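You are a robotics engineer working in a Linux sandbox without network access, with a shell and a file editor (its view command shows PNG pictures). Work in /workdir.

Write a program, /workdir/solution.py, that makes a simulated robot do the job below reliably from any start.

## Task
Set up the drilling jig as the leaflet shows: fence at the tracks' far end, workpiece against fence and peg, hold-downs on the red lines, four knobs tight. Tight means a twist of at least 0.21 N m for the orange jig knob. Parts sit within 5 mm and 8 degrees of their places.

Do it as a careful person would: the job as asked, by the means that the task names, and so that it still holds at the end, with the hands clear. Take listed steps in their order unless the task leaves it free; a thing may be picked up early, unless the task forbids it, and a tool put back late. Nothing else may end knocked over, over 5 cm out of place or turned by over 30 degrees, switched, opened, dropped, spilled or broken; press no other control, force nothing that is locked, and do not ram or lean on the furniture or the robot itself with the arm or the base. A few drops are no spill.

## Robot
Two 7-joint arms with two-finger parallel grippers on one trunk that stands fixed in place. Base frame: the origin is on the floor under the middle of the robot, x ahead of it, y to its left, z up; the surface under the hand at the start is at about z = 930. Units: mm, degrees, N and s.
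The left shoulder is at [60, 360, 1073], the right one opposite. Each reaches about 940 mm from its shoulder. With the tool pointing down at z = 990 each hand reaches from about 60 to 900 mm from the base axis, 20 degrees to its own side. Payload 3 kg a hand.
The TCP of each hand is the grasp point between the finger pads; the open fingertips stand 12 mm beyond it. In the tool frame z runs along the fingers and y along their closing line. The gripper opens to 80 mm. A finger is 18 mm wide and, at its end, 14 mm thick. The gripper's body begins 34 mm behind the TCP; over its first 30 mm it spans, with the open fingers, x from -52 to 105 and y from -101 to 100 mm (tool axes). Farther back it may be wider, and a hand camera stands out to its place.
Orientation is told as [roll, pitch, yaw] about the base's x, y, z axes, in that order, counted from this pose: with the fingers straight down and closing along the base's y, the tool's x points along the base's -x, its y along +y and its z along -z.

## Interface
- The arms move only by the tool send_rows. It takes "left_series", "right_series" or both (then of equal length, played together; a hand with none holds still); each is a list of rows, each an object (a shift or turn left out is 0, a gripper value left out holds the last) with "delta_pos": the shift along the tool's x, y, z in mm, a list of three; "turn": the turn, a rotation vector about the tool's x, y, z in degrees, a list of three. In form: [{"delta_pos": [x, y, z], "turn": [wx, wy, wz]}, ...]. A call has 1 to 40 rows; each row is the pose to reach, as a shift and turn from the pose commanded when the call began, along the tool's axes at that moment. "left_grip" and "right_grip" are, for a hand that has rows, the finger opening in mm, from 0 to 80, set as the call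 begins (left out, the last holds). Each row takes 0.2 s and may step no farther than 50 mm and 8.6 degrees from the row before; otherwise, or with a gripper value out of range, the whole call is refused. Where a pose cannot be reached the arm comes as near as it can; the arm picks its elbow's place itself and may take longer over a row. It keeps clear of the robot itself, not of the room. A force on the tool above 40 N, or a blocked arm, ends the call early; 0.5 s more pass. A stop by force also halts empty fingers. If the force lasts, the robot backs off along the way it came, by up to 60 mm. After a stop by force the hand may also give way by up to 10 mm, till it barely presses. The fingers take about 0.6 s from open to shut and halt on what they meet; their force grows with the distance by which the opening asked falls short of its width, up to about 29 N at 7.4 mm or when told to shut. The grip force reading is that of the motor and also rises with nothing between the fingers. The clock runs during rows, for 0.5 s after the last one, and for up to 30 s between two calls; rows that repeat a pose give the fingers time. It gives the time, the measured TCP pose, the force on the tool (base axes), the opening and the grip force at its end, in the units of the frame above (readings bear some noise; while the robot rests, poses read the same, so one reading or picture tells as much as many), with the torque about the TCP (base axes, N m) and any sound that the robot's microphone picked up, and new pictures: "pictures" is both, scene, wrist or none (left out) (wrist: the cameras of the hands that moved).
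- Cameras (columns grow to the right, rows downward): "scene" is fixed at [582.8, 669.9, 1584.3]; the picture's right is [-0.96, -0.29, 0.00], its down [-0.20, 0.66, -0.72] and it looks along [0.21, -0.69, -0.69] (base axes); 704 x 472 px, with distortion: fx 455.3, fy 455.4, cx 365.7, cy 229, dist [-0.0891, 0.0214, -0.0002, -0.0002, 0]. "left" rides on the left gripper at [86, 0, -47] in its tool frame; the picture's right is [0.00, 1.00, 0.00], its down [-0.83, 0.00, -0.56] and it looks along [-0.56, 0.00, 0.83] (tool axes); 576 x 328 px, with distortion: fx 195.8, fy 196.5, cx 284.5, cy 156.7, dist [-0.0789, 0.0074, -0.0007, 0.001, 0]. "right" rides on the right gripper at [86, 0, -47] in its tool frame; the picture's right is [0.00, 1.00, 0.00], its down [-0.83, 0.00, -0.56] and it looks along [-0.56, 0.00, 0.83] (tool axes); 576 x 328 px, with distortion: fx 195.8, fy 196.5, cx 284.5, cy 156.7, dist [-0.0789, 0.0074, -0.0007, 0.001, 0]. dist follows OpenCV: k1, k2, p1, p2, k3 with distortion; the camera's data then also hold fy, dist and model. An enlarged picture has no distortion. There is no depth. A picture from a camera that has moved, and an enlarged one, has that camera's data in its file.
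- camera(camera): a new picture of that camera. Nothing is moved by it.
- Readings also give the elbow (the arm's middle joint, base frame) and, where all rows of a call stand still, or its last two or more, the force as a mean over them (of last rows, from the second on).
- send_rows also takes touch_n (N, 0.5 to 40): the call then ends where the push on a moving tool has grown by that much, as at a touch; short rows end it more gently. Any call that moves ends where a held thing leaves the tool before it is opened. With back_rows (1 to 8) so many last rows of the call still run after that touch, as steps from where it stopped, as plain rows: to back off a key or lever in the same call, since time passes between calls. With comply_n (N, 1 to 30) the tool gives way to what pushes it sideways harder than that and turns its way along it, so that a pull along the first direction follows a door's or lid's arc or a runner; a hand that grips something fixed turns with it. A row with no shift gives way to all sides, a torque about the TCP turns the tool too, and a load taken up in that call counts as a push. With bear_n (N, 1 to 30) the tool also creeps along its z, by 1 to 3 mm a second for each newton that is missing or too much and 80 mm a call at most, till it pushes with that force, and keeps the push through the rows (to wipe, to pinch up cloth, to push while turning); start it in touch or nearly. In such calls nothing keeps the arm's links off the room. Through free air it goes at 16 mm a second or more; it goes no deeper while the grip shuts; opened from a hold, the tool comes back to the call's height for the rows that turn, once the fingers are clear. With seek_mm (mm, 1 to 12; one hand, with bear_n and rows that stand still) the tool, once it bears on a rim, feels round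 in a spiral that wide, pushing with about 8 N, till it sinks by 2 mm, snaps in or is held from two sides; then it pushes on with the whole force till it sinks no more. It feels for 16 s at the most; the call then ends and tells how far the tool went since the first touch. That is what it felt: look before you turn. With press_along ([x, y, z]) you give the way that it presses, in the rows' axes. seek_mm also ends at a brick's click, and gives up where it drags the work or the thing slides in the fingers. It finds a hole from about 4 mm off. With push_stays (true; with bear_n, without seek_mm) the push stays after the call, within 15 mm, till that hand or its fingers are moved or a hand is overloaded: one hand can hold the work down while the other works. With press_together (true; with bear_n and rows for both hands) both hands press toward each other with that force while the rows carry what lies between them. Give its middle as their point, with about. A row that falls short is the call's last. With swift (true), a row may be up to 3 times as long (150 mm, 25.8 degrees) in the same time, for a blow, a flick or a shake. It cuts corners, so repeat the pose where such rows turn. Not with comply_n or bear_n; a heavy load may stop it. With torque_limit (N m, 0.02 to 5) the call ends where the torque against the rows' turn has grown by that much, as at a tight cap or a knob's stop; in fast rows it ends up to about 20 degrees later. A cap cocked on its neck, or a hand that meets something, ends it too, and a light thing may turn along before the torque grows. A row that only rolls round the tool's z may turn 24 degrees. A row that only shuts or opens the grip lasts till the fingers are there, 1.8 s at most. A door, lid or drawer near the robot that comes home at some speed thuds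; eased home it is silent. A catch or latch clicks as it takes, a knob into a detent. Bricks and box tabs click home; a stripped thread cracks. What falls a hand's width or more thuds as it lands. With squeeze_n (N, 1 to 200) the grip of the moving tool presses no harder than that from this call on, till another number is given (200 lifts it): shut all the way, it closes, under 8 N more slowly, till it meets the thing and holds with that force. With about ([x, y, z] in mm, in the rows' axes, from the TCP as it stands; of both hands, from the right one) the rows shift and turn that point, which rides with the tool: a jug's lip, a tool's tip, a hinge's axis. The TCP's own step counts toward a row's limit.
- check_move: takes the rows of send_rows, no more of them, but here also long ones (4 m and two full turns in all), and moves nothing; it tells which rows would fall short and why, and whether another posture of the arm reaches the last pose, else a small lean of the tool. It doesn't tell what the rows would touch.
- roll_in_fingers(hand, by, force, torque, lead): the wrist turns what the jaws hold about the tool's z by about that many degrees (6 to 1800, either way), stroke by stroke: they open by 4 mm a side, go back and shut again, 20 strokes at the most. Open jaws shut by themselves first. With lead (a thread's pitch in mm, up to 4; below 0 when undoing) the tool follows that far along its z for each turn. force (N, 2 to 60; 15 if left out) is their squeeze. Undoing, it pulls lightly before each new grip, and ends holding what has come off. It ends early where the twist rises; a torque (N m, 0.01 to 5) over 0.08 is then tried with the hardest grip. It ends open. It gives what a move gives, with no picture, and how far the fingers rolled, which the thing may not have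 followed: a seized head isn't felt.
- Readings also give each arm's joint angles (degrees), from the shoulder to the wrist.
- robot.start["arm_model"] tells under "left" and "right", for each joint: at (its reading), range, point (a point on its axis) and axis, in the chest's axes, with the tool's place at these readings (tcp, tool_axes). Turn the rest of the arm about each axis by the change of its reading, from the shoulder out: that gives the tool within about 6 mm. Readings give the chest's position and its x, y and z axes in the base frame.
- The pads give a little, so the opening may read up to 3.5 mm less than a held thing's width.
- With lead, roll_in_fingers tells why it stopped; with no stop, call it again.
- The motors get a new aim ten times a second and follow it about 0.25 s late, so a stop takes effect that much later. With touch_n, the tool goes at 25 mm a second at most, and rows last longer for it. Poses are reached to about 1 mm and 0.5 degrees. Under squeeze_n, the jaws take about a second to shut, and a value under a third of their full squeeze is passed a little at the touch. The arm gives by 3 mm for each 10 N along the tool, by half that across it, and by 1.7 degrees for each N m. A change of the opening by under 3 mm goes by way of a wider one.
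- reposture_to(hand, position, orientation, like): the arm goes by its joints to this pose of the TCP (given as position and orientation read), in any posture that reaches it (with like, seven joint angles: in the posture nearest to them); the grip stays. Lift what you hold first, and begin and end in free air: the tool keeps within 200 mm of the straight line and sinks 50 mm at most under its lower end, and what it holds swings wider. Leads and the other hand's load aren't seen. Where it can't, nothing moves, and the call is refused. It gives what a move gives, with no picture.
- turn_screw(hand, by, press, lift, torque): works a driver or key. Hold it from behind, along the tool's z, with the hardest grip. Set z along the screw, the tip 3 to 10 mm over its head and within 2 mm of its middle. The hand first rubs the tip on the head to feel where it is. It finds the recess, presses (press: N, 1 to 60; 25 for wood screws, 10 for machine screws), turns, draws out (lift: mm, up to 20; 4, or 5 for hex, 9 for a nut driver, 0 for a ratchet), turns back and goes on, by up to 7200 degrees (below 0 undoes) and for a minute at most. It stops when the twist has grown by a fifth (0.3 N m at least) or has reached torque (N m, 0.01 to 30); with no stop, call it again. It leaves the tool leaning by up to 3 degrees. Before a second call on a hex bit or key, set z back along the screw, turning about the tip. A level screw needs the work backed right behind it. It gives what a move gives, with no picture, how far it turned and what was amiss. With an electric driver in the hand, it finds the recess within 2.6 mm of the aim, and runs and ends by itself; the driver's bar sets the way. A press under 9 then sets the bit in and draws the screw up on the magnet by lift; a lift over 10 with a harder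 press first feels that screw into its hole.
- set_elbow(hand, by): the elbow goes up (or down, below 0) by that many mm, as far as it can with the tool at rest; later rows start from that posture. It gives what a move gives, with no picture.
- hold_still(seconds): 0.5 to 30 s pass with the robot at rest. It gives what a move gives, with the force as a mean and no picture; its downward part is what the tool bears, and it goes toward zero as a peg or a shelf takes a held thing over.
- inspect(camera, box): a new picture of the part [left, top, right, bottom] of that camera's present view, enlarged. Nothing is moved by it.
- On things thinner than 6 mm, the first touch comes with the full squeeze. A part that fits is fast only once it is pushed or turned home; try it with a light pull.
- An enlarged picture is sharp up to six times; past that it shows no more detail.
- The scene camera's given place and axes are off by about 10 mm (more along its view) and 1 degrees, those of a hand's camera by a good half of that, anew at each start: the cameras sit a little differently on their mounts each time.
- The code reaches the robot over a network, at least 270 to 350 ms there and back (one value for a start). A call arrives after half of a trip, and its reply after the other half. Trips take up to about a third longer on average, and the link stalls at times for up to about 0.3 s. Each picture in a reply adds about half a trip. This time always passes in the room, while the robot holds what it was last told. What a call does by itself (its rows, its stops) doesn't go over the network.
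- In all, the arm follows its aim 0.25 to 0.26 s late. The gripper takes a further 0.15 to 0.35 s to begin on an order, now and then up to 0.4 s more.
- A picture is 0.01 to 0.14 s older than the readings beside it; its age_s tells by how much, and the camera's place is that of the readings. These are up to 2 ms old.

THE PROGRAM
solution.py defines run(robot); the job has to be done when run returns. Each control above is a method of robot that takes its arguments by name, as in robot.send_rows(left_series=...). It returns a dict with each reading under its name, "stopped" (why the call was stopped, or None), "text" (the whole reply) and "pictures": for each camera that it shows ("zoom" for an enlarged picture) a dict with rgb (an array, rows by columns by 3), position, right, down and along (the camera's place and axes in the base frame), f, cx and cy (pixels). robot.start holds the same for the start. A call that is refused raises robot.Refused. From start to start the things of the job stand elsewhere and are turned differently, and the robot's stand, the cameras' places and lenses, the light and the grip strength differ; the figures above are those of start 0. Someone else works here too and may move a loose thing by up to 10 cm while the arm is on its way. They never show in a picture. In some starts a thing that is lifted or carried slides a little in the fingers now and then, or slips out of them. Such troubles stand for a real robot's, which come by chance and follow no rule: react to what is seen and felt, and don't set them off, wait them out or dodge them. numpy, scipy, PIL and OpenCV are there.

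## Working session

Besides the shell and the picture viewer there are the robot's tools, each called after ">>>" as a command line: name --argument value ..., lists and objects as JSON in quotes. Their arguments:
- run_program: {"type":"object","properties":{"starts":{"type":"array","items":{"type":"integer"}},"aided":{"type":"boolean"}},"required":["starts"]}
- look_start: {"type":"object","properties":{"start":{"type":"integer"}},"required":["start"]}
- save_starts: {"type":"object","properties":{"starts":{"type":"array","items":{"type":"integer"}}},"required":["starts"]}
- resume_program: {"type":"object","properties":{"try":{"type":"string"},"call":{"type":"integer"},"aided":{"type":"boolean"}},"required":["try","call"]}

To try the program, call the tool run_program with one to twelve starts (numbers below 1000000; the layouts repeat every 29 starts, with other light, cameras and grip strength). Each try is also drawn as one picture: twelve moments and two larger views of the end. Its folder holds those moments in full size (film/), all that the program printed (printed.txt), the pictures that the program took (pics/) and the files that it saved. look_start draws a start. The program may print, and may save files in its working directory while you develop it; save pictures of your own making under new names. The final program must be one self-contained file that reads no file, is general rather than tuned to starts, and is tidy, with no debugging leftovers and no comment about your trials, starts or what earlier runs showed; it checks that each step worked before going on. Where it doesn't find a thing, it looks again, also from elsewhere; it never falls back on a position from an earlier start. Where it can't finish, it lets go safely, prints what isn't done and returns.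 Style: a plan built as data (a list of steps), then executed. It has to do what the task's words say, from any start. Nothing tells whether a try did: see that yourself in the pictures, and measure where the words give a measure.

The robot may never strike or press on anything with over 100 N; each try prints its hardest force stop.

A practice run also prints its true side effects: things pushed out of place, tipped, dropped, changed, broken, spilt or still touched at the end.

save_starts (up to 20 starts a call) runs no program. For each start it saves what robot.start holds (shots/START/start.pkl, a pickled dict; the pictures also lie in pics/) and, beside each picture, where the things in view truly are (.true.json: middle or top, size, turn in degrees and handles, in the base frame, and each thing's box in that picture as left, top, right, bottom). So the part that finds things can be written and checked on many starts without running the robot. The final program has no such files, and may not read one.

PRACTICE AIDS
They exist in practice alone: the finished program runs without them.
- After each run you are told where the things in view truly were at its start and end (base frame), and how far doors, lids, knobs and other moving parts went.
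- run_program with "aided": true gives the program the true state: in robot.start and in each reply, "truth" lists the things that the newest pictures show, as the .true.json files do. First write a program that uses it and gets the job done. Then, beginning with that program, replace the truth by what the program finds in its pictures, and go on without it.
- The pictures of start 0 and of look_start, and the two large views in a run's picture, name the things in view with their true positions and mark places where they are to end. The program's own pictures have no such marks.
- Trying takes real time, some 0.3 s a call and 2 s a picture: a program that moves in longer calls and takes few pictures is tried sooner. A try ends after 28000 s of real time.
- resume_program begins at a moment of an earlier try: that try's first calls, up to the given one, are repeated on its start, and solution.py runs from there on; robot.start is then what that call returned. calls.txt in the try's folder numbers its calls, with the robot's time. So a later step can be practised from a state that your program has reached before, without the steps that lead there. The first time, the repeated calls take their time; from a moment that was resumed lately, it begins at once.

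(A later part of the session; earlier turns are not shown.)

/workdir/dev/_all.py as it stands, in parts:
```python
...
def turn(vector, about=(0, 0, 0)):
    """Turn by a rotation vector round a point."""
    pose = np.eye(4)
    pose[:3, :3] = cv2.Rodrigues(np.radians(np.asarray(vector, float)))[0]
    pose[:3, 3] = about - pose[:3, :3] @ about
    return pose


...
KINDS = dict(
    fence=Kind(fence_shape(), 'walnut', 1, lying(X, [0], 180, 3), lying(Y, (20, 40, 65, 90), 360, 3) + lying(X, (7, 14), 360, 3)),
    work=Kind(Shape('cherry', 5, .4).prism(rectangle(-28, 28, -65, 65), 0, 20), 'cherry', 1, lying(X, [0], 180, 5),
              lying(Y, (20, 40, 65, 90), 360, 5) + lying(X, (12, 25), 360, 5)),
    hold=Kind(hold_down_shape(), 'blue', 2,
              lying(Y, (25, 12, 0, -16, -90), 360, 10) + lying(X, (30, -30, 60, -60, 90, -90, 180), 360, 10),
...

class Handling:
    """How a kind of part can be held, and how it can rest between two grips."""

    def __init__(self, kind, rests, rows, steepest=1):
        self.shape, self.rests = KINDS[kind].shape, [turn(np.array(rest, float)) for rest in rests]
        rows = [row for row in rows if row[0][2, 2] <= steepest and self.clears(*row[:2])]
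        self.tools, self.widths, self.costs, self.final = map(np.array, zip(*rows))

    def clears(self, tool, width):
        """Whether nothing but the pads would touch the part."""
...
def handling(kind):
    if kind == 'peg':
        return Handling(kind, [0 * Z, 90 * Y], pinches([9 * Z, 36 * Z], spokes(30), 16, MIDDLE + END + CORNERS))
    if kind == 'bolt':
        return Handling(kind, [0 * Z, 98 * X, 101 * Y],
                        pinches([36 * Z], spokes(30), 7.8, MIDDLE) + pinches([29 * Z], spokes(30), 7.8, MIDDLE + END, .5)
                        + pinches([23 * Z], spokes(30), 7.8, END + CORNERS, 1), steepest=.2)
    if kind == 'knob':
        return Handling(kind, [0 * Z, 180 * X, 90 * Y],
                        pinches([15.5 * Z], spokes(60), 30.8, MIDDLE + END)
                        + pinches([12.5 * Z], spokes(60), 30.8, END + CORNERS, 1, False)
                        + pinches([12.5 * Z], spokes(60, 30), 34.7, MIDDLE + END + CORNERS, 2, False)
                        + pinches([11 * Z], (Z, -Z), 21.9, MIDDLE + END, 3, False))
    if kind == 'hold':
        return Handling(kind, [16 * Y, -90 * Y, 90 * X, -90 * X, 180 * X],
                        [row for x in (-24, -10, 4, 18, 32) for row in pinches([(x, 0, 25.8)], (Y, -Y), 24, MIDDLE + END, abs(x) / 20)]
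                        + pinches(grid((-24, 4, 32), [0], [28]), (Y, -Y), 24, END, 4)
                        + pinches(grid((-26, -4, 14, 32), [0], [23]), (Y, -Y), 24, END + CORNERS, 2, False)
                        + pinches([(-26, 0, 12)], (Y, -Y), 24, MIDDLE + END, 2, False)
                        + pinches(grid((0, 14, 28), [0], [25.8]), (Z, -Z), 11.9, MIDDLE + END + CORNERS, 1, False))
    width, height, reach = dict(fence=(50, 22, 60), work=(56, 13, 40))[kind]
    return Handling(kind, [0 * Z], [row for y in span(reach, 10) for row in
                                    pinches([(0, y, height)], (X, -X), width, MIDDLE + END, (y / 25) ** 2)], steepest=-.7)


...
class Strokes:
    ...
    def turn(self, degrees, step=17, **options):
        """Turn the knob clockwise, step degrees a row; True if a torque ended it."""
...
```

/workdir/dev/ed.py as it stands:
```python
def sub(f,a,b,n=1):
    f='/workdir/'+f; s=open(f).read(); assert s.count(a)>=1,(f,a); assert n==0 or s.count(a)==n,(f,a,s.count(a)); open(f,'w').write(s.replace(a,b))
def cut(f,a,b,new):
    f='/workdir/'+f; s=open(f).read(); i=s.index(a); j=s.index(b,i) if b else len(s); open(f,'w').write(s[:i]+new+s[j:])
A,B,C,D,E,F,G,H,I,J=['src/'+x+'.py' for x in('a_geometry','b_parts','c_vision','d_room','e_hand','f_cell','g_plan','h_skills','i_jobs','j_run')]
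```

```bash
cd /workdir && cat src/i_jobs.py; cat dev/hooks.py dev/tails/steps.py
```

```text
# ---------------------------------------------------------------- the jobs

class Job:
    """How one kind of part goes into the jig: where to, how it is seated, and what finishes it."""
    rise = 0    # how high over its seat the part comes in
    touch = 4   # the push at which lowering stops

    def __init__(self, cell, step):
        self.cell, self.step = cell, step

    @property
    def thing(self):
        return self.cell.fitted[self.step.name]

    @property
    def target(self):
        return self.cell.table @ shift(self.step.place) @ turn(self.step.yaw * Z)

    @property
    def way(self):
        """The direction of the tracks."""
        return self.cell.table[:3, 0]

    @property
    def error(self):
        """How far the part's foot is from its place, in the table's axes."""
        return place_of(inverse(self.cell.table) @ self.thing.pose) - self.step.place

    def do(self):
        if self.step.name not in self.cell.fitted and self.cell.missing(self.step.kind):
            self.look_in_place()
        if self.step.name not in self.cell.fitted:
            for thing in self.cell.loose(*set(KINDS) - {self.step.kind}):
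                if self.cell.on_table(thing):
                    set_aside(self.cell, thing, place_of(self.target))
            self.aim()
            self.bring_in(*self.choose())
        self.finish()

    def look_in_place(self):
        """A part that can't be found may be in its place already."""
        self.cell.things.append(Thing(self.step.kind, self.target, [], 0))
        self.adopt(self.cell.things[-1])
        with contextlib.suppress(Trouble):
            self.check()

    def aim(self):
        """Measure what the part goes onto."""
        for name in self.step.over:
            self.cell.measure(self.cell.fitted[name])
        if not self.step.over:
            self.cell.refit_table(self.cell.view_of(place_of(self.goals()[0]) * (1, 1, 0) + self.cell.table[2, 3] * Z, 200))

    def choose(self):
        """The loose part to bring in and the first move for it: one that is in the way, else the easiest."""
        def rank(thing):
            direct = moves(self.cell, thing, self.seats, 0)
            return not self.cell.on_table(thing, 85), direct[0].cost if direct else np.inf

        for _ in range(4):
            for thing in sorted(self.cell.loose(self.step.kind), key=rank):
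                for move in moves(self.cell, thing, self.seats, 3)[:1]:
                    return thing, move
            if not any(self.free(thing) for thing in self.cell.loose(self.step.kind)):
                break
        raise Trouble(f'there is no {self.step.kind} that can be taken')

    def free(self, thing):
        """Make room round a thing, or else at its goal; False if there is nothing to be done."""
        cell, place = self.cell, place_of(self.goals()[0])
        if np.isfinite(self.seats(cell.ground(thing))[1]).any():
            if not cell.relocate(thing) or moves(cell, thing, self.seats, 3) or make_room(cell, thing):
                return True
            place = thing.middle
        spans = {other: np.linalg.norm(other.middle - place) for other in cell.loose(*KINDS) if other is not thing}
        return any(set_aside(cell, other, place) for other in sorted(spans, key=spans.get) if spans[other] < 140)

    def bring_in(self, thing, move):
        """Take a part and seat it in the jig, with new grips on the way where needed."""
        cell = self.cell
        for _ in range(6):
            move = take(cell, thing, self.seats, 3, move)
            if not comes_up(move.hand):
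                release(cell, move.hand)
                if (abs(difference(self.cell.table @ shift(self.step.place), thing.pose)[:2]) > (30, 6)).any():
                    raise Trouble(f'the {thing.kind} does not come up')
                return self.adopt(thing)
            if move.final:
                return self.put_in(thing, move)
            set_down(cell, move.hand, move.goal)
            move = next(iter(moves(cell, thing, self.seats, 3)), move)
        raise Trouble(f'the {thing.kind} does not come to lie as needed')

    def put_in(self, thing, move):
        """Seat the load and let go. If it slips out right there, it may have fallen into place."""
        hand = move.hand
        try:
            self.seat(hand, move.goal)
        except Trouble:
            if hand.gap > 3 or np.linalg.norm(place_of(hand.at @ hand.held) - place_of(move.goal)) > self.rise + 30:
                raise
        release(self.cell, hand)
        self.adopt(thing)

    def adopt(self, thing):
        """Count a thing as in the jig, where it stands upright and at its place's height."""
        x, y, z = place_of(thing.pose)
        thing.pose = shift(x, y, self.seat_height(z)) @ turn(heading(thing.pose[:, 0]) * Z)
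        self.cell.fitted[self.step.name] = thing

    def seat_height(self, felt):
        return self.target[2, 3]

    def check(self):
        if not self.cell.measure(self.thing):
            self.cell.forget(self.thing)
            raise Trouble('it is not where it was put')

    def over_bolts(self):
        """The target, moved to where its bolts really stand."""
        tips = np.array([place_of(self.cell.fitted[name].pose) for name in self.step.over])
        yaw = (heading(tips[-1] - tips[0]) - heading(self.target[:, 1]) + 90) % 180 - 90 if len(tips) > 1 else 0
        return shift((tips.mean(0) - place_of(self.target)) * (1, 1, 0)) @ self.target @ turn(yaw * Z)

    def goals(self):
        return [self.over_bolts() @ turn(yaw * Z) for yaw in (0, 180)]

    def efforts(self, ground, poses):
        grips = handling(self.step.kind)
        return np.where(grips.final, grips.efforts(self.cell.hands.values(), ground, poses, self.rise), np.inf)

    def seats(self, ground):
        return self.goals(), self.efforts(ground, self.goals())

    def seat(self, hand, goal):
        """Slip the part over its bolts, and take them along the tracks if they stand off their places."""
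        slip_over(self.cell, hand, goal, self.rise, self.touch)
        ahead = (place_of(self.target) - place_of(hand.at @ hand.held)) @ self.way
        if self.step.over and abs(ahead) > 1.5:
            hand.slide(shift(ahead * self.way) @ hand.aim, .5, touch_n=4)

    def finish(self):
        self.check()
        askew = (heading(self.thing.pose[:, 0]) - heading(self.target[:, 0]) + 90) % 180 - 90
        if np.linalg.norm(self.error[:2]) > 3.5 or (abs(askew) > 5 and self.step.over):
            self.cell.fitted.pop(self.step.name)
            raise Trouble('it sits off its place')


class PegJob(Job):
    rise, touch = PEG_DEPTH + 3, 6

    def goals(self):
        ends = np.eye(4), turn(180 * X, about=KINDS['peg'].shape.middle)
        return [self.target @ turn(yaw * Z) @ end for yaw in range(0, 360, 30) for end in ends]


class BoltJob(Job):
    """The head is fed into the track's open end, let go, and pushed along."""
    rise = 10
    OUTSIDE, INSIDE = TRACK_ENTRY - BOLT_HEAD - 5, -90

    def goals(self):
        entry = self.cell.table @ shift(self.OUTSIDE, self.step.place[1], TRACK_FLOOR + 2.5)
        return [entry @ turn(yaw * Z) for yaw in (0, 180)]

    def seats(self, ground):
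        goals = self.goals()
        inside = [shift((self.INSIDE - self.OUTSIDE) * self.way - 2.5 * Z) @ goal for goal in goals]
        blocked = ground.above(apply(goals[0], KINDS['bolt'].shape.corners), 2).min() < 1
        return goals, np.maximum(self.efforts(ground, goals), self.efforts(ground, inside)) + (np.inf if blocked else 0)

    def seat(self, hand, goal):
        for nudge in (0, 0, 1.2, -1.2, 2.4, -2.4):
            line_up(self.cell, hand, shift(nudge * np.cross(Z, self.way)) @ goal)
            outside = hand.aim
            hand.slide(shift((self.INSIDE - self.OUTSIDE) * self.way) @ outside, 1.5, touch_n=6)
            if (place_of(hand.at) - place_of(outside)) @ self.way > 2 * BOLT_HEAD + 3:
                lower(hand, 2.5, 2)
                return
            hand.slide(outside, 3)
        raise Trouble('the bolt does not enter the track')

    def check(self):
        """Measure the bolt; if it isn't where it should be, look along the whole track."""
        if self.cell.measure(self.thing):
            return
        for x in range(-90, int(self.step.place[0]) + 30, 60):
            self.thing.pose = self.cell.table @ shift(x, *self.step.place[1:])
            if self.cell.measure(self.thing, 33):
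                return
        self.cell.forget(self.thing)
        raise Trouble('it is not in the track')

    def finish(self):
        for allowed in (1.5, 1.5, 2.2, 2.6, 3):
            self.check()
            ahead = -self.error[0]
            if abs(ahead) < allowed:
                return
            way = np.sign(ahead) * self.way
            point = place_of(self.thing.pose) - 3.9 * way - TRACK_FLOOR * Z
            push(self.cell, self.thing, point, way, abs(ahead), self.step.place[0] == FAR_END, (0, 180))
        raise Trouble('the bolt does not slide to its place')


class FenceJob(Job):
    rise, touch = BOLT_LENGTH + TRACK_FLOOR + 4, 2.5


class WorkJob(Job):
    """Set down with room for the fingers, then pushed against the fence and the peg."""
    rise = 4
    HALF = np.array([28, 65])

    def goals(self):
        return [self.target @ shift(-34, -3, 0) @ turn(yaw * Z) for yaw in (0, 180)]

    def finish(self):
        way, aside = self.target[:3, :2].T
        felt = set()    # the stops that it was felt to meet, where a wider gap in the picture is let pass
        for _ in range(7):
            self.check()
            corners = apply(inverse(self.target) @ self.thing.pose, self.thing.shape.corners)
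            fence = apply(inverse(self.target), place_of(self.cell.fitted[self.step.against].pose)[None])[0, 0] - 25
            (x, y, _), low = corners.mean(0), corners.min(0)
            to_peg = -self.HALF[1] - low[1]
            if to_peg < -2.5 + ('peg' not in felt):
                felt.clear()
                self.push((x, y + self.HALF[1]), -aside, 3 - to_peg, False)
            elif fence - 2 * self.HALF[0] - low[0] > (3 if 'fence' in felt else 1):
                felt |= {'fence'} if self.push((x - self.HALF[0], y), way, fence - self.HALF[0] - x) else set()
            elif to_peg > (2 if 'peg' in felt else .6):
                felt = {'peg'} if self.push((x + 6, low[1]), aside, to_peg) else set()
            else:
                return
        raise Trouble('the workpiece does not lie against fence and peg')

    def push(self, point, way, travel, to_stop=True):
        return push(self.cell, self.thing, apply(self.target, np.array([(*point, 0)]))[0], way, travel, to_stop)


class HoldDownJob(Job):
    rise = BOLT_LENGTH + TRACK_FLOOR - 20 + 4

    def goals(self):
        return [self.over_bolts()]


class KnobJob(Job):
    """Started on its bolt by the hand that brings it, then turned down stroke by stroke."""
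    rise = 10
    THREAD = BOLT_LENGTH + TRACK_FLOOR - CLAMP_HEIGHT   # how far the bolt stands out
    TIGHT = .45                                         # N m while turning; about half of that stays
    STROKES = {240: 0, 180: 1, 120: 3, 60: 9}           # degrees, and what the slower turning costs
    is_down = False

    def goals(self):
        return [self.over_bolts() @ turn(-yaw * Z) for yaw in range(0, 360, 15)]

    def turning(self, efforts, stroke):
        """The efforts of turning clockwise by stroke degrees from each goal."""
        return np.max([np.roll(efforts, -k, 0) for k in range(stroke // 15 + 1)], 0)

    def seats(self, ground):
        return self.goals(), self.turning(self.efforts(ground, self.goals()), 90)

    def seat_height(self, felt):
        return self.target[2, 3] + np.clip(felt - self.target[2, 3], 0, self.THREAD)

    def seat(self, hand, goal):
        """Set the knob on the bolt's tip, turn it, and pull to feel that the thread has taken."""
        self.is_down = False
        for nudge in NUDGES:
            line_up(self.cell, hand, shift(self.rise * Z) @ goal, nudge)
            lower(hand, 4, 2.5)
            wind(hand, place_of(hand.at @ hand.held), 90, 8, PITCH)
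            low = hand.aim
            if not comes_up(hand, 3.5):
                hand.slide(low, 2)
                return
        raise Trouble('the knob does not take on the thread')

    def best_stroke(self):
        """The hand, its pose on the knob, the stroke's length, and how far into the stroke that pose lies."""
        cell, grips, hands = self.cell, handling('knob'), list(self.cell.hands.values())
        seated = shift((self.target[2, 3] - self.thing.pose[2, 3]) * Z) @ self.thing.pose
        efforts = grips.efforts(hands, cell.ground(self.thing), [seated @ turn(-yaw * Z) for yaw in range(0, 360, 15)], 12, PLAY)
        efforts += np.where(grips.final, grips.costs, np.inf)
        options = list(itertools.product(self.STROKES, range(0, 60, 15)))
        costs = np.array([self.turning(efforts, stroke)[-into // 15] + self.STROKES[stroke] for stroke, into in options])
        costs += [cell.wariness(hand, self.thing.pose @ grips.tools) for hand in hands]
        if not np.isfinite(costs.min()):
            raise Trouble('there is no room to turn the knob')
        option, hand, grip = np.unravel_index(costs.argmin(), costs.shape)
        return hands[hand], self.thing.pose @ grips.tools[grip], *options[option]

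    def finish(self):
        """Turn the knob down; if it has wandered along the track meanwhile, ease it and bring it back; then tighten it."""
        for allowed in (2, 2, 2.5, 3, 4):
            self.check()
            ahead = -self.error[0]
            hand, tool, stroke, into = self.best_stroke()
            self.cell.last_grip = hand, tool
            self.cell.go(hand, hand.within_reach(shift(HOVER * Z) @ tool), Strokes.OPEN)
            strokes = Strokes(hand, self.thing, self.target[2, 3], tool, stroke, into)
            try:
                if self.is_down and abs(ahead) < allowed:
                    return self.tighten(strokes)
                if self.is_down:
                    strokes.turn(-300)
                if abs(ahead) > 1:
                    strokes.draw(ahead * self.way)
                self.turn_down(strokes)
            finally:
                hand.set_fingers(Strokes.OPEN)
        raise Trouble('the knob does not stay in its place')

    def turn_down(self, strokes):
        """Turn till the knob resists, which it must do at its seat and not before."""
        self.is_down = False
        if not strokes.turn(2700, torque_limit=.15):
            self.cell.forget(self.thing)
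            raise Trouble('the knob is not on its thread')
        if self.error[2] > 3:
            raise Trouble('the knob is stiff before it is down')
        self.thing.pose = shift(-self.error[2] * Z) @ self.thing.pose
        self.is_down = True

    def tighten(self, strokes):
        """Turn on in small steps till the twist is high enough, or so high that the knob's lobes spread the fingers."""
        hand, twists, gaps = strokes.hand, [], []
        for _ in range(20):
            strokes.turn(6, 3)
            twists.append(hand.moment[2])
            gaps.append(hand.gap)
            if len(twists) > 2 and np.mean(twists[-3:]) > self.TIGHT * (.6 if hand.gap > min(gaps) + .7 else 1):
                return
        self.is_down = False
        raise Trouble('the knob does not get tight')


class ClearJob(Job):
    """What lies behind the table is fetched before the fence and its knobs would shut it in."""

    def do(self):
        cell = self.cell
        row = [step.job(cell, step) for step in PLAN if step.place[0] == FAR_END]
        built = [(KINDS[job.step.kind].shape, job.target) for job in row]
        for thing in cell.loose('bolt', 'knob', 'hold'):
            if not np.isfinite(taking_cost(cell, thing, Ground(cell.base, [(TABLE, cell.table), *built]))):
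                set_aside(cell, thing, place_of(self.target))


class TableJob(Job):
    """Where the fence's place is out of reach, the table is drawn nearer by its peg, and put back later."""
    GIVE = 7    # how far the arm and the peg give before the table slides

    def is_needed(self):
        if any(self.step.place):
            fence = FenceJob(self.cell, next(step for step in PLAN if step.kind == 'fence'))
            self.cell.table_drawn |= not np.isfinite(fence.seats(self.cell.ground())[1]).any()
        return self.cell.table_drawn

    def do(self):
        cell, peg = self.cell, self.cell.fitted[self.step.against]
        wanted = apply(cell.board[1], np.array([(*PEG_HOLE, 0)]) + self.step.place)[0]
        for _ in range(4 * self.is_needed()):
            cell.measure(peg)
            peg.pose = shift(place_of(peg.pose)) @ turn(heading(self.way) * Z)
            offset = (wanted - place_of(peg.pose)) * (1, 1, 0)
            if np.linalg.norm(offset) < self.GIVE:
                return
            goal = shift(offset) @ peg.pose
            strains = np.array([[hand.strain(goal @ handling('peg').tools) for hand in cell.hands.values()]])
            move = first_possible(cell, moves(cell, peg, lambda ground: ([goal], strains), 0))
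            hand = move.hand
            pick(cell, peg, move)
            hand.load = None
            try:
                hand.slide(shift(offset + self.GIVE * unit(offset)) @ hand.aim, 3, touch_n=34)
            finally:
                hand.set_fingers(move.width + PLAY)
                cell.move_table(shift((place_of(hand.at) - place_of(hand.source)) * (1, 1, 0)) @ cell.table)
            cell.find_table()


# ---- DEV HOOKS
import pickle, time, traceback, copy, os
np.set_printoptions(precision=2, suppress=True, linewidth=200)
NM={'stop peg':'peg','walnut jig fence':'fence','cherry workpiece':'work','hold-down arm':'hold','track bolt':'bolt','orange jig knob':'knob','drill table':'table'}
LIMIT = 2400
class Rec:
    """Records the calls."""
    def __init__(s, robot, n=0):
        s.robot, s.start, s.Refused, s.n, s.clock, s.truth = robot, robot.start, robot.Refused, n, 0, []
        s.f = open('replies.pkl', 'wb'); pickle.dump(('start', {}, robot.start), s.f); s.log = open('log.txt', 'w'); s.t0=time.time()
    def say(s, *a):
        print(f'[{s.n} {s.clock:.0f}s]', *a, file=s.log, flush=True)
    def __getattr__(s, name):
        if name.startswith('__'): raise AttributeError(name)
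        def call(**k):
            if s.clock > LIMIT: raise RuntimeError('dev time limit')
            try: r = getattr(s.robot, name)(**k)
            except s.Refused as e:
                s.say('REFUSED', name, e); pickle.dump((name, k, str(e)), s.f); s.n += 1; raise
            s.n += 1; s.clock = r.get('clock', s.clock); s.last = r
            if 'truth' in r: s.truth = r['truth']['things'] if isinstance(r['truth'], dict) else r['truth']
            q = dict(r); q['pictures'] = {c: {**p, 'rgb': None} for c, p in r.get('pictures', {}).items()}
            pickle.dump((name, k, q), s.f); s.f.flush()
            if name == 'send_rows':
                h = 'left' if 'left_series' in k else 'right'
                o = {a: b for a, b in k.items() if 'series' not in a}
                s.say(' ', h[0], len(k[h + '_series']), o or '', r[h + '_position'], r[h + '_orientation'], 'F', r[h + '_force'], 'M', r[h + '_moment'], 'g', r[h + '_finger_gap'], 'q', [round(v) for v in r[h+'_joint angles']], (r['stopped'] or '').replace('the force on the tool changed by as much as was asked','TOUCH').split('; the commanded')[0][:170], r.get('sound', ''))
            elif name in ('set_elbow', 'reposture_to'): s.say('  ', name, k['hand'], r[k['hand']+'_position'], r[k['hand']+'_elbow'], [round(v) for v in r[k['hand']+'_joint angles']], r['stopped'])
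            elif name == 'check_move' and 'fall short' in r['text']: s.say('  check', r['text'][:200])
            return r
        return call
R = None
def err(kind, pose):
    c = apply(pose, KINDS[kind].shape.middle[None])[0] if kind != 'table' else place_of(pose) - 18 * Z
    t = [t for t in R.truth if NM.get(t['name']) == kind]
    out = f'{c.round(1)} yaw {heading(pose[:,0]):.1f} tilt {np.degrees(np.arccos(np.clip(pose[2,2],-1,1))):.1f}'
    if t:
        t = min(t, key=lambda t: np.linalg.norm(c - t['centre'])); out += f" ERR {(c - t['centre']).round(1)} true yaw {t['yaw']} tilt {t['tilt']}"
    return out
def hook(owner, name, after):
    f = getattr(owner, name) if owner else globals()[name]
    def g(*a, **k):
        r = f(*a, **k); after(r, *a, **k); return r
    if owner: setattr(owner, name, g)
    else: globals()[name] = g
_vi = View.__init__
def _view_init(s, picture, hand):
    _vi(s, picture, hand); s.n = R.n if R else 0
View.__init__ = _view_init
def _vstate(s):
    d = dict(s.__dict__); d['maps'] = {}; d['light'] = (s.light - 12).astype(np.uint8); d['colour'] = None; return d
def _vset(s, d):
    s.__dict__.update(d); s.light = s.light.astype(np.float32) + 12; s.colour = np.log(s.light) @ OPPONENTS
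def dump(cell, name):
    def vw(v): return dict(_vstate(v), hand=v.hand.side, gripper=None, gap=0)
    hands = {k: {a: b for a, b in h.__dict__.items() if a not in ('robot', 'load')} for k, h in cell.hands.items()}
    things = [(t.kind, t.pose, [vw(v) for v in t.views], t.score) for t in cell.things]
    fitted = {k: cell.things.index(t) for k, t in cell.fitted.items()}
    pickle.dump(dict(n=R.n, hands=hands, things=things, fitted=fitted, drawn=cell.table_drawn, table=cell.table, board=cell.board[1]), open(name, 'wb'))
def restore(robot, name):
    D = pickle.load(open(name, 'rb')); cell = Cell.__new__(Cell); cell.hands = {}
    for k, d in D['hands'].items():
        h = cell.hands[k] = Hand.__new__(Hand); h.__dict__.update(d); h.robot = robot; h.load = None
    def vw(d):
        v = View.__new__(View); _vset(v, d); v.hand = cell.hands[d['hand']]; v.gripper = gripper_shape(80); return v
    cell.things = [Thing(k, p, [vw(v) for v in vs], s) for k, p, vs, s in D['things']]
    cell.fitted = {k: cell.things[i] for k, i in D['fitted'].items()}
    cell.last_lost = cell.last_grip = None; cell.failed_grips = []; cell.refusal = robot.Refused; cell.calibrated = True; cell.table_drawn = D.get('drawn', False); cell.table = D['board']; cell.anchor_board(); cell.table = cell.sighted = D["table"]
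    return cell, D['n']
hook(None, 'locate', lambda r, kind, views, *a: R and R.say('locate', kind, [v.n for v in views], f'{r[1]:.2f}', r[0] is not None and err(kind, r[0])))
hook(Cell, 'find_table', lambda r, c: R.say('table', err('table', c.table)))
hook(Cell, 'feel_table', lambda r, c, h: R.say('felt', r))
hook(None, 'calibrate', lambda r, *a: R.say('calibrate', err('table', r[0]), np.array(r[1])))
hook(Cell, 'refit_table', lambda r, c, v: R.say('refit', v.n, err('table', c.table)))
hook(Cell, 'relocate', lambda r, c, t, *a, **k: R.say('relocate', r, t.kind, f'{t.score:.2f}', err(t.kind, t.pose)))
hook(Cell, 'measure', lambda r, c, t, *a: R.say('measure', r, t.kind, t.views and t.views[0].n, f'{t.score:.2f}', err(t.kind, t.pose), 'rel', place_of(inverse(c.table) @ t.pose)))
_cl = Cell.check_load
def _check_load(c, h):
    before = h.held; R.say('load before', h.load.kind, err(h.load.kind, h.at @ before)); r = _cl(c, h)
    R.say('load', h.load.kind, 'slid', difference(before, h.held), err(h.load.kind, h.at @ h.held)); return r
Cell.check_load = _check_load
hook(Cell, 'confirm', lambda r, c, t, h: R.say('confirm', t.kind, err(t.kind, t.pose)))
_pick = pick
def pick(cell, thing, m):
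    R.say('PICK', thing.kind, m.hand.name, f'cost {m.cost:.1f} lean {lean_of(m.start@m.grip):.0f}>{lean_of(m.goal@m.grip):.0f} final {m.final} tcp', place_of(m.grip)); _pick(cell, thing, m)
hook(None, 'lower', lambda r, *a: R.say('lower left', round(r, 2)))
hook(None, 'release', lambda r, *a: R.say('released'))
_push = push
def push(cell, thing, point, way, travel, *a, **k):
    R.say('PUSH', thing.kind, way, round(travel, 1)); return _push(cell, thing, point, way, travel, *a, **k)
hook(None, 'set_aside', lambda r, c, t, p: R.say('ASIDE', r, t.kind, t.middle))
hook(KnobJob, 'best_stroke', lambda r, j: R.say('STROKE', r[0].name, r[2:], 'lean', round(lean_of(r[1]))))
_ti = Trouble.__init__
def _tinit(s, *a):
    _ti(s, *a); R and R.say('TROUBLE', *a)
Trouble.__init__ = _tinit
FROM, FIRST, LAST, STATE = None, 0, 17, None
def run(robot):
    global R
    R = Rec(robot); done = []
    try:
        if FROM:
            cell, R.n = restore(R, f'/workdir/runs/{FROM}/state{FIRST if STATE is None else STATE}.pkl')
            if STATE is not None:
                for h in cell.hands.values(): h.read(robot.start); h.aim = h.at
        else:
            cell = Cell(R); persist(cell, 'calibration', cell.calibrate_cameras); persist(cell, 'survey', cell.survey); dump(cell, 'state0.pkl')
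        for k in range(FIRST, LAST):
            R.say('=== STEP', k, PLAN[k].name)
            persist(cell, PLAN[k].name, PLAN[k].job(cell, PLAN[k]).do); dump(cell, f'state{k+1}.pkl'); done.append((k + 1, R.n))
        park(cell)
    except Exception:
        R.say(traceback.format_exc()); print(traceback.format_exc()[-250:])
    R.say('DONE', done); print(done[-1:], round(time.time()-R.t0))
```

```bash
cd /workdir && cat dev/t33.py; echo ------; cat dev/t38.py; echo ------; cat dev/rp.py; echo -----; cat dev/t31.py; cat dev/fin.py; cat dev/sm.sh; cat dev/lg.sh
```

```text
import rp,sys
from rp import *
R_=Run.__new__(Run); R_.quiet=True; R_.n=0; R_.truth=[]; rp.R=R_
run,k=sys.argv[1],int(sys.argv[2])
cell,_=restore(R_,f'/workdir/runs/{run}/state{k}.pkl'); step=PLAN[k]; job=step.job(cell,step); thing=cell.loose(step.kind)[0]
H=handling(step.kind); g=cell.ground(thing); print('goal',job.seats(g)[1].min(), 'table',place_of(cell.table),heading(cell.table[:,0]))
def parts(h,t):
    w,roll,bend,spin=h.posture(t); return f'{h.name[0]} lean {lean_of(t):.0f} h{heading(t[:3,2]):.0f} reach {np.linalg.norm(w):.0f} roll {roll:.0f} bend {bend:.0f} spin {spin:.0f} strain {h.strain(t[None])[0]:.1f}'
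for n in range(6):
    m=moves(cell,thing,job.seats,3)[0]
    print(f'{m.cost:.1f}',place_of(m.grip).round(1),m.width,'|',parts(m.hand,m.start@m.grip),'|',parts(m.hand,m.goal@m.grip),'->',place_of(inverse(cell.table)@m.goal).round(),'T',np.degrees(np.arccos(m.goal[2,2])).round())
    thing.pose=m.goal
    if m.final: break
------
import rp,sys,time
from rp import *
D=sum((pickle.load(open(f,'rb')) for f in ('/tmp/l1.pkl','/tmp/l2.pkl')),[]); runs={}; seen=set()
for d in D:
    key=(d['run'],d['k'])
    if sum(s==key for s in seen)>0 and False: continue
    cnt=runs.setdefault(key,[0]); cnt[0]+=1
    if cnt[0]>2 or d['true'] is None: continue
    r,cell=use(d['run'],f"state{d['k']}"); r.quiet=True; view=r.view(d['n'],cell); hand=view.hand; shape=KINDS[d['kind']].shape
    pose=hand.at@d['before']; closing, frame = hand.at[:3, 1], hand.at.copy()
    frame[:3, 2] = unit(pose[:3, 2] - closing * (pose[:3, 2] @ closing) + .01 * frame[:3, 2]); frame[:3, 0] = np.cross(closing, frame[:3, 2])
    spin, reaches = 10 if d['kind'] == 'bolt' else .1, (6, 4, 3, 2, 1.2, .8, .7, .7)
    e=lambda p:(apply(p,shape.middle[None])[0]-d['true']['centre']).round(1)
    firm,s0=fit([view], shape, pose, (.15, .15, .15, .15, .3, spin), reaches[3:], frame=frame)
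    o=f"{d['run'][9:]}:{d['n']} {d['kind']} was {e(hand.at@d['after'])} firm {s0:.2f} |"
    for dz in (0,-4,-8,-12):
        p,s=fit([view],shape,shift(dz*Z)@pose,(4,.3,4,.3,.5,spin),reaches[dz!=0 and 2:],frame=shift(dz*Z)@frame); o+=f' {s:.2f} {np.linalg.norm(e(p)):.1f};'
    print(o)
------
"""Offline access to a recorded run."""
import sys,glob,pickle,os,numpy as np
from PIL import Image
src=''.join(open(f).read() for f in sorted(glob.glob('/workdir/src/[a-z]_*.py')))+open('/workdir/dev/hooks.py').read()
open('/workdir/dev/_all.py','w').write(src)
exec(compile(src,'/workdir/dev/_all.py','exec'))
class Run:
    class Refused(Exception): pass
    def __init__(s,name):
        s.dir=f'/workdir/runs/{name}'; f=open(s.dir+'/replies.pkl','rb'); s.calls=[]
        while True:
            try: s.calls.append(pickle.load(f))
            except EOFError: break
        s.start=s.calls[0][2]; s.n0=s.start.get('n0',0); z=sorted(glob.glob(s.dir+'/pics/*_zoom.png'),key=lambda f:int(os.path.basename(f).split('_')[0]))
        ins=[i for i,c in enumerate(s.calls) if c[0]=='inspect' and not isinstance(c[2],str)]
        s.files=dict(zip(ins,z)) if not s.n0 else dict(zip(ins[::-1],z[::-1])); s.n=s.n0; s.clock=0; s.truth=[]; s.quiet=False
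    def reply(s,n):
        i=n-s.n0; name,k,r=s.calls[i]
        if i in s.files: r=dict(r,pictures=dict(zoom=dict(r['pictures']['zoom'],rgb=np.array(Image.open(s.files[i]).convert('RGB')))))
        return name,k,r
    def rgb(s,n): return s.reply(n)[2]['pictures']['zoom']['rgb']
    def truth_at(s,n):
        for i in range(n-s.n0,-1,-1):
            r=s.calls[i][2]
            if isinstance(r,dict) and 'truth' in r: return r['truth']['things'] if isinstance(r['truth'],dict) else r['truth']
        return []
    def view(s,n,cell):
        name,k,r=s.reply(n); h=[h for h in cell.hands.values() if h.name==k['camera']][0]
        for i in range(n-s.n0,-1,-1):
            if isinstance(s.calls[i][2],dict) and h.name+'_position' in s.calls[i][2]: h.read(s.calls[i][2]); break
        v=View(r['pictures']['zoom'],h); v.n=n; v.rgb=r['pictures']['zoom']['rgb']; v.box=k['box']; s.truth=s.truth_at(n); return v
    def say(s,*a):
        if not s.quiet: print(f'[{s.n}]',*a)
    def __getattr__(s,name):
        if name.startswith('__'): raise AttributeError(name)
        def call(**k):
            s.n+=1; nm,kk,r=s.reply(s.n); assert nm==name,(s.n,nm,name)
            if isinstance(r,str): raise s.Refused(r)
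            s.truth=s.truth_at(s.n); return r
        return call
def use(name,state=None):
    global R
    R=Run(name)
    if state is None: return R
    cell,R.n=restore(R,f'{R.dir}/{state}.pkl'); return R,cell
def draw(v,items,k=1,others=(),text=''):
    im=cv2.resize((v.light-12).astype(np.uint8),None,fx=k,fy=k,interpolation=cv2.INTER_CUBIC)
    for sh,p in items:
        o=v.outline(sh,p,others)
        for u,w,t in zip(o.pixels,o.weight,o.tones): cv2.circle(im,tuple((((u+.5)*k-.5)*16).round().astype(int).tolist()),16,(0,255,0) if t else (255,255,0),-1,cv2.LINE_AA,4)
    cv2.putText(im,text,(4,16),0,.55,(255,0,255),2)
    return im
def mont(ims,cols,out='/workdir/pics/a.png',k=1):
    ims=[cv2.resize(i,None,fx=k,fy=k,interpolation=cv2.INTER_AREA) if k!=1 else i for i in ims]
    w=max(i.shape[1] for i in ims); h=max(i.shape[0] for i in ims); M=np.zeros((h*((len(ims)+cols-1)//cols),w*cols,3),np.uint8)
    for j,i in enumerate(ims): M[j//cols*h:j//cols*h+i.shape[0],j%cols*w:j%cols*w+i.shape[1]]=i if i.ndim==3 else i[...,None]
    Image.fromarray(M).save(out)
if __name__=='__main__':
    r=Run(sys.argv[1]); ims=[]
    for n in sys.argv[3:]:
        im=r.rgb(int(n)).copy(); cv2.putText(im,n,(4,16),0,.6,(255,0,255),2); ims.append(im)
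    mont(ims,int(sys.argv[2]),k=1 if int(sys.argv[2])<3 else .8)
-----
"""coverage: a dropped part in each resting pose, at random places; can it be planned home?"""
import rp,sys,time,collections
from rp import *
Hand.can_follow=lambda *a:True
o=[]
def fake_push(cell, thing, point, way, travel, to_stop=False, twists=(0,90,180,270),force=8):
    o.append(f'push{travel:.0f}')
    if thing.kind in('fence','work') and abs(thing.pose[2,2])<.5:
        z=apply(thing.pose,thing.shape.corners)[:,2].min(); m=thing.middle
        thing.pose=shift(m[0],m[1],z)@turn((heading(thing.pose[:,1])-90)*Z)
    thing.pose=shift(travel*way)@thing.pose; return True
rp.push=fake_push
def fake_take(cell,thing,seats,regrips,guess):
    o.append(f'aside:{thing.kind}'); guess.hand.load=thing; return guess
rp.take=fake_take; rp.comes_up=lambda *a:True
def fake_down(cell,hand,goal): hand.load.pose=goal; hand.load=None
rp.set_down=fake_down
Cell.relocate=lambda *a,**k:True; Cell.measure=lambda *a,**k:True
REST=dict(peg=dict(up=0*Z,lie=90*Y),bolt=dict(up=0*Z,x98=98*X,y101=101*Y,tip=180*X),knob=dict(up=0*Z,flip=180*X,side=90*Y,y56=56*Y),
  hold=dict(norm=16*Y,back=180*X,side=90*X,side2=-90*X,heel=-90*Y),fence=dict(flat=0*Z,edge=90*Y),work=dict(flat=0*Z,edge=90*Y))
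STEPS=dict(peg=[1],bolt=[2,3,10,11],knob=[7,8,15,16],hold=[13,14],fence=[6],work=[12])
rng=np.random.default_rng(int(sys.argv[1])); N=int(sys.argv[2]); runs=[d.split('/')[-1] for d in sorted(glob.glob('/workdir/runs/02[45]_*')) if os.path.exists(d+'/state17.pkl')]
for spec in sys.argv[3:]:
    kind,_,only=spec.partition(':')
    for name,rest in REST[kind].items():
        if only and name not in only.split(',') or (name=='tip' and not only): continue
        res=[]; t0=time.time()
        for i in range(N):
            run=rng.choice(runs); k=int(rng.choice(STEPS[kind])); R_=Run.__new__(Run); R_.quiet=True; R_.n=0; R_.truth=[]; rp.R=R_
            cell,_=restore(R_,f'/workdir/runs/{run}/state{k}.pkl'); step=PLAN[k]; job=step.job(cell,step)
            ls=cell.loose(kind); thing=ls[0]
            for t in ls[1:]: cell.things.remove(t)
            g=cell.ground(thing)
            while True:
                xy=np.array([rng.uniform(-200,135),rng.uniform(-300,300),0]); p=turn(rng.uniform(0,360)*Z)@turn(np.array(rest,float))@shift(-thing.shape.middle)
                p=shift(apply(cell.table,xy[None])[0])@p; pts=apply(p,thing.shape.edges[:,0]); h=pts[:,2]-g.above(pts)
                if np.ptp(h)<1 and h.max()<979: break
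            thing.pose=shift((h.max()-apply(p,thing.shape.corners)[:,2].min())*Z)@p; o.clear(); p0=thing.pose
            try:
                thing,m=job.choose()
                for n in range(6):
                    o.append(f'{m.cost:.0f}'); thing.pose=m.goal
                    if m.final: break
                    m=moves(cell,thing,job.seats,3)[0]
                ok=m.final
            except (Trouble,IndexError) as e: ok=False
            res.append(ok)
            if not ok: print('   FAIL',run,k,'at',xy[:2].round(),'z',round(h.max()),'table',place_of(cell.table)[:2].round(),'yaw',round(heading(p0[:,0])),o,flush=True)
        print(kind,name,sum(res),'/',N,round(time.time()-t0),'s',flush=True)
"""final places relative to the table, from the last truths of aided runs"""
import sys,glob,pickle,os,numpy as np
NM={'stop peg':'P','walnut jig fence':'F','cherry workpiece':'W','hold-down arm':'H','track bolt':'B','orange jig knob':'K','drill table':'T'}
GO={'P':[(48,73.3)],'F':[(85.5,0)],'W':[(32.5,.3)],'H':[(20,91.1),(20,-91.1)],'K':[(85.5,100),(85.5,-100),(20,100),(20,-100)]}
for d in sorted(sum((glob.glob(f'/workdir/runs/{a}*') for a in sys.argv[1:]),[])):
    f=open(d+'/replies.pkl','rb'); T=[]
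    while True:
        try: c=pickle.load(f)
        except EOFError: break
        if isinstance(c[2],dict) and 'truth' in c[2]: t=c[2]['truth']; T.append(t['things'] if isinstance(t,dict) else t)
    tab=[t for ts in T for t in ts if t['name']=='drill table']; t0,tab=tab[0],tab[-1]
    a=np.radians(tab['yaw']+90); Rm=np.array([[np.cos(a),np.sin(a)],[-np.sin(a),np.cos(a)]]); out=[]
    for k,gs in GO.items():
        for g in gs:
            best=None
            for ts in T[-60:]:
                for t in ts:
                    if NM.get(t['name'])==k:
                        e=Rm@(np.array(t['centre'][:2])-tab['centre'][:2])-g
                        if np.linalg.norm(e)<20: best=(e,t)
            out.append(k+('-' if best is None else f"({best[0][0]:.0f},{best[0][1]:.0f}"+(f" {(best[1]['yaw']-tab['yaw']+45)%90-45:.0f}°" if k in 'FWH' else f" z{best[1]['centre'][2]:.0f}")+')'))
    print(os.path.basename(d),'T',np.subtract(tab['centre'],t0['centre'])[:2],tab['yaw']+90,' '.join(out).replace('-0,','0,').replace(',-0 ',',0 ').replace(' z1021',''))
#!/bin/bash
# summary of runs: step times and troubles
for r in "$@"; do for d in /workdir/runs/${r}*; do echo "== $(basename $d)"; grep -aE "STEP|TROUBLE|REFUSED|Error|DONE" $d/log.txt | sed -E 's/\[([0-9]+) ([0-9]+)s\] === STEP ([0-9]+).*/S\3@\1:\2/; s/ DONE.*/ END/; s/TROUBLE/!/; s/\(left hand\)|\(right hand\)//; s/; the commanded.*//; s/\(the readings.*//' | cut -c1-130 | tr '\n' ' '; echo; done; done
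#!/bin/bash
# lg.sh RUN 'from pattern' [lines] [width]
sed -n "/$2/,\$p" /workdir/runs/$1/log.txt | sed 's/ M \[[^]]*\]//; s/ q \[[^]]*\]//; s/left_grip/g/; s/right_grip/g/; s/ (left hand)//; s/ (right hand)//; s/ true yaw / ty /' | grep -v "^\[[0-9]* [0-9]*s\]   [lr] 1  \[" | cut -c1-${4:-190} | head -${3:-60}
```

```bash
cd /workdir && cat > /tmp/p1.py <<'EOF'
import sys; sys.path.insert(0,'/workdir/dev')
from ed import *
sub(G,"self.shape, self.rests = KINDS[kind].shape, [turn(np.array(rest, float)) for rest in rests]","self.shape, self.rests = KINDS[kind].shape, rests")
sub(G,"Handling(kind, [0 * Z, 90 * Y], pinches","Handling(kind, turns(0 * Z, 90 * Y), pinches")
sub(G,"Handling(kind, [0 * Z, 98 * X, 101 * Y],","Handling(kind, turns(0 * Z, 98 * X, 101 * Y),")
sub(G,"Handling(kind, [0 * Z, 180 * X, 90 * Y],","Handling(kind, turns(0 * Z, 180 * X) + [turn(90 * Y) @ turn(lobe * Z) for lobe in range(0, 360, 60)],")
sub(G,"Handling(kind, [16 * Y, -90 * Y, 90 * X, -90 * X, 180 * X],","Handling(kind, turns(16 * Y, -90 * Y, 90 * X, -90 * X, 180 * X),")
sub(G,"Handling(kind, [0 * Z], [row","Handling(kind, turns(0 * Z), [row")
sub(G,"""class Handling:
""","""def turns(*vectors):
    return [turn(vector) for vector in vectors]


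class Handling:
""")
EOF
python3 /tmp/p1.py && cd dev && time python3 t33.py 027_start150 16
```

```text
goal 0.3938038223789952 table [761.12 -11.88 978.  ] -0.3684451465966656
78.9 [-1.6  2.9  3.2] 34.7 | r lean 50 h-86 reach 476 roll -50 bend 72 spin -3 strain 7.9 | r lean 40 h60 reach 512 roll 63 bend 23 spin 42 strain 11.4 -> [-105.  -51.   16.] T 90.0
38.6 [-3.   5.2 16. ] 34.7 | l lean 30 h-120 reach 655 roll -32 bend 70 spin -62 strain 3.0 | l lean 60 h30 reach 602 roll 73 bend 61 spin -16 strain 12.4 -> [-99. -40.   0.] T 0.0
0.7 [ 0.   0.  18.5] 30.8 | l lean 0 h23 reach 654 roll 0 bend 67 spin 19 strain 0.1 | l lean 0 h23 reach 701 roll 0 bend 79 spin 50 strain 0.2 -> [ 18. 100.  32.] T 0.0
real	0m27.414s
user	0m25.680s
sys	0m1.838s
```

```bash
cd /workdir && dev/lg.sh 027_start150 'STEP 16' 400 | grep -aE "PICK|TROUBLE|relocate|ASIDE|PUSH" | head -40
```

```text
[802 1602s] relocate True knob 0.84 [ 563. -294.  941.] yaw -146.4 tilt 180.0 ERR [ 0.  0. -0.] ty 154.0 tilt 180
[803 1602s] PICK knob right cost 90.3 lean 0>0 final False tcp [0.  0.  5.5]
[822 1644s] relocate True knob 0.74 [661.7  27.6 989. ] yaw -150.5 tilt 180.0 ERR [-0.3 -0.4 -0. ] ty -90.0 tilt 180
[823 1644s] PICK knob right cost 90.0 lean 0>0 final False tcp [0.  0.  5.5]
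[842 1689s] relocate True knob 0.76 [662.5  28.1 989. ] yaw -151.4 tilt 180.0 ERR [-0.5  0.1 -0. ] ty 29.0 tilt 180
[843 1689s] PICK knob right cost 90.0 lean 0>0 final False tcp [0.  0.  5.5]
[860 1731s] relocate True knob 0.77 [661.8  29.8 989. ] yaw -150.1 tilt 180.0 ERR [-0.2 -0.2 -0. ] ty 150.0 tilt 180
[861 1731s] PICK knob right cost 90.0 lean 0>0 final False tcp [0.  0.  5.5]
[878 1777s] relocate True knob 0.75 [662.4  28.2 989. ] yaw -151.1 tilt 180.0 ERR [-0.6  0.2 -0. ] ty -91.0 tilt 180
[879 1777s] PICK knob right cost 90.0 lean 0>0 final False tcp [0.  0.  5.5]
[897 1826s] relocate True knob 0.75 [662.1  28.9 989. ] yaw -150.5 tilt 180.0 ERR [ 0.1 -0.1 -0. ] ty 30.0 tilt 180
[898 1826s] PICK knob right cost 90.0 lean 0>0 final False tcp [0.  0.  5.5]
[912 1861s] TROUBLE the knob does not come to lie as needed
[920 1884s] relocate True knob 0.72 [663.   27.7 990.4] yaw -150.8 tilt 179.6 ERR [ 0.  -0.3  1.4] ty 149.0 tilt 180
[923 1897s] PICK knob left cost 90.0 lean 0>0 final False tcp [0.  0.  5.5]
[946 1945s] relocate True knob 0.71 [662.7  27.8 989. ] yaw -152.2 tilt 180.0 ERR [-0.3 -0.2 -0. ] ty -91.0 tilt 180
[949 1959s] PICK knob left cost 90.0 lean 0>0 final False tcp [0.  0.  5.5]
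[970 2007s] relocate True knob 0.72 [663.   26.8 990.8] yaw -150.6 tilt 179.6 ERR [-0.  -0.2  1.8] ty 30.0 tilt 180
[973 2022s] PICK knob left cost 90.0 lean 0>0 final False tcp [0.  0.  5.5]
[993 2068s] relocate True knob 0.72 [661.3  27.3 989. ] yaw -151.1 tilt 180.0 ERR [-0.7 -0.7 -0. ] ty 149.0 tilt 180
[996 2082s] PICK knob left cost 90.0 lean 0>0 final False tcp [0.  0.  5.5]
[1019 2132s] relocate True knob 0.77 [662.3  26.7 989. ] yaw -151.1 tilt 180.0 ERR [ 0.3 -0.3 -0. ] ty -91.0 tilt 180
[1022 2146s] PICK knob left cost 90.0 lean 0>0 final False tcp [0.  0.  5.5]
[1044 2194s] relocate True knob 0.74 [662.   28.4 989. ] yaw -150.9 tilt 180.0 ERR [-0.   0.4 -0. ] ty 29.0 tilt 180
[1047 2208s] PICK knob left cost 90.0 lean 0>0 final False tcp [0.  0.  5.5]
[1063 2237s] TROUBLE the knob does not come to lie as needed
[1084 2292s] relocate True knob 0.78 [661.6  28.3 989. ] yaw -150.8 tilt 180.0 ERR [ 0.6 -0.7 -0. ] ty 149.0 tilt 180
[1085 2292s] PICK knob right cost 93.3 lean 0>0 final False tcp [0.  0.  5.5]
[1108 2350s] relocate True knob 0.72 [662.3 -52.8 989. ] yaw -150.6 tilt 180.0 ERR [ 0.3 -0.8 -0. ] ty -31.0 tilt 180
[1109 2350s] PICK knob left cost 93.0 lean 0>0 final False tcp [0.  0.  5.5]
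[1129 2402s] relocate True knob 0.74 [661.1  27.8 989. ] yaw -150.7 tilt 180.0 ERR [ 0.1 -0.2 -0. ] ty 89.0 tilt 180
[1130 2402s] PICK knob right cost 93.3 lean 0>0 final False tcp [0.  0.  5.5]
[1149 2456s] relocate True knob 0.74 [661.6 -52.  989. ] yaw -150.1 tilt 180.0 ERR [-0.4  0.  -0. ] ty -90.0 tilt 180
[1150 2456s] PICK knob left cost 93.0 lean 0>0 final False tcp [0.  0.  5.5]
[1168 2505s] relocate True knob 0.76 [661.8  28.  989. ] yaw -150.9 tilt 180.0 ERR [-0.2  0.  -0. ] ty 29.0 tilt 180
[1169 2505s] PICK knob right cost 93.3 lean 0>0 final False tcp [0.  0.  5.5]
[1189 2558s] relocate True knob 0.73 [661.1 -51.6 989. ] yaw -150.6 tilt 180.0 ERR [ 0.1  0.4 -0. ] ty -151.0 tilt 180
[1190 2558s] PICK knob left cost 93.0 lean 0>0 final False tcp [0.  0.  5.5]
[1204 2590s] TROUBLE the knob does not come to lie as needed
[1215 2625s] relocate True knob 0.75 [662.3  28.2 989. ] yaw -149.8 tilt 180.0 ERR [ 0.3  0.2 -0. ] ty -30.0 tilt 180
```

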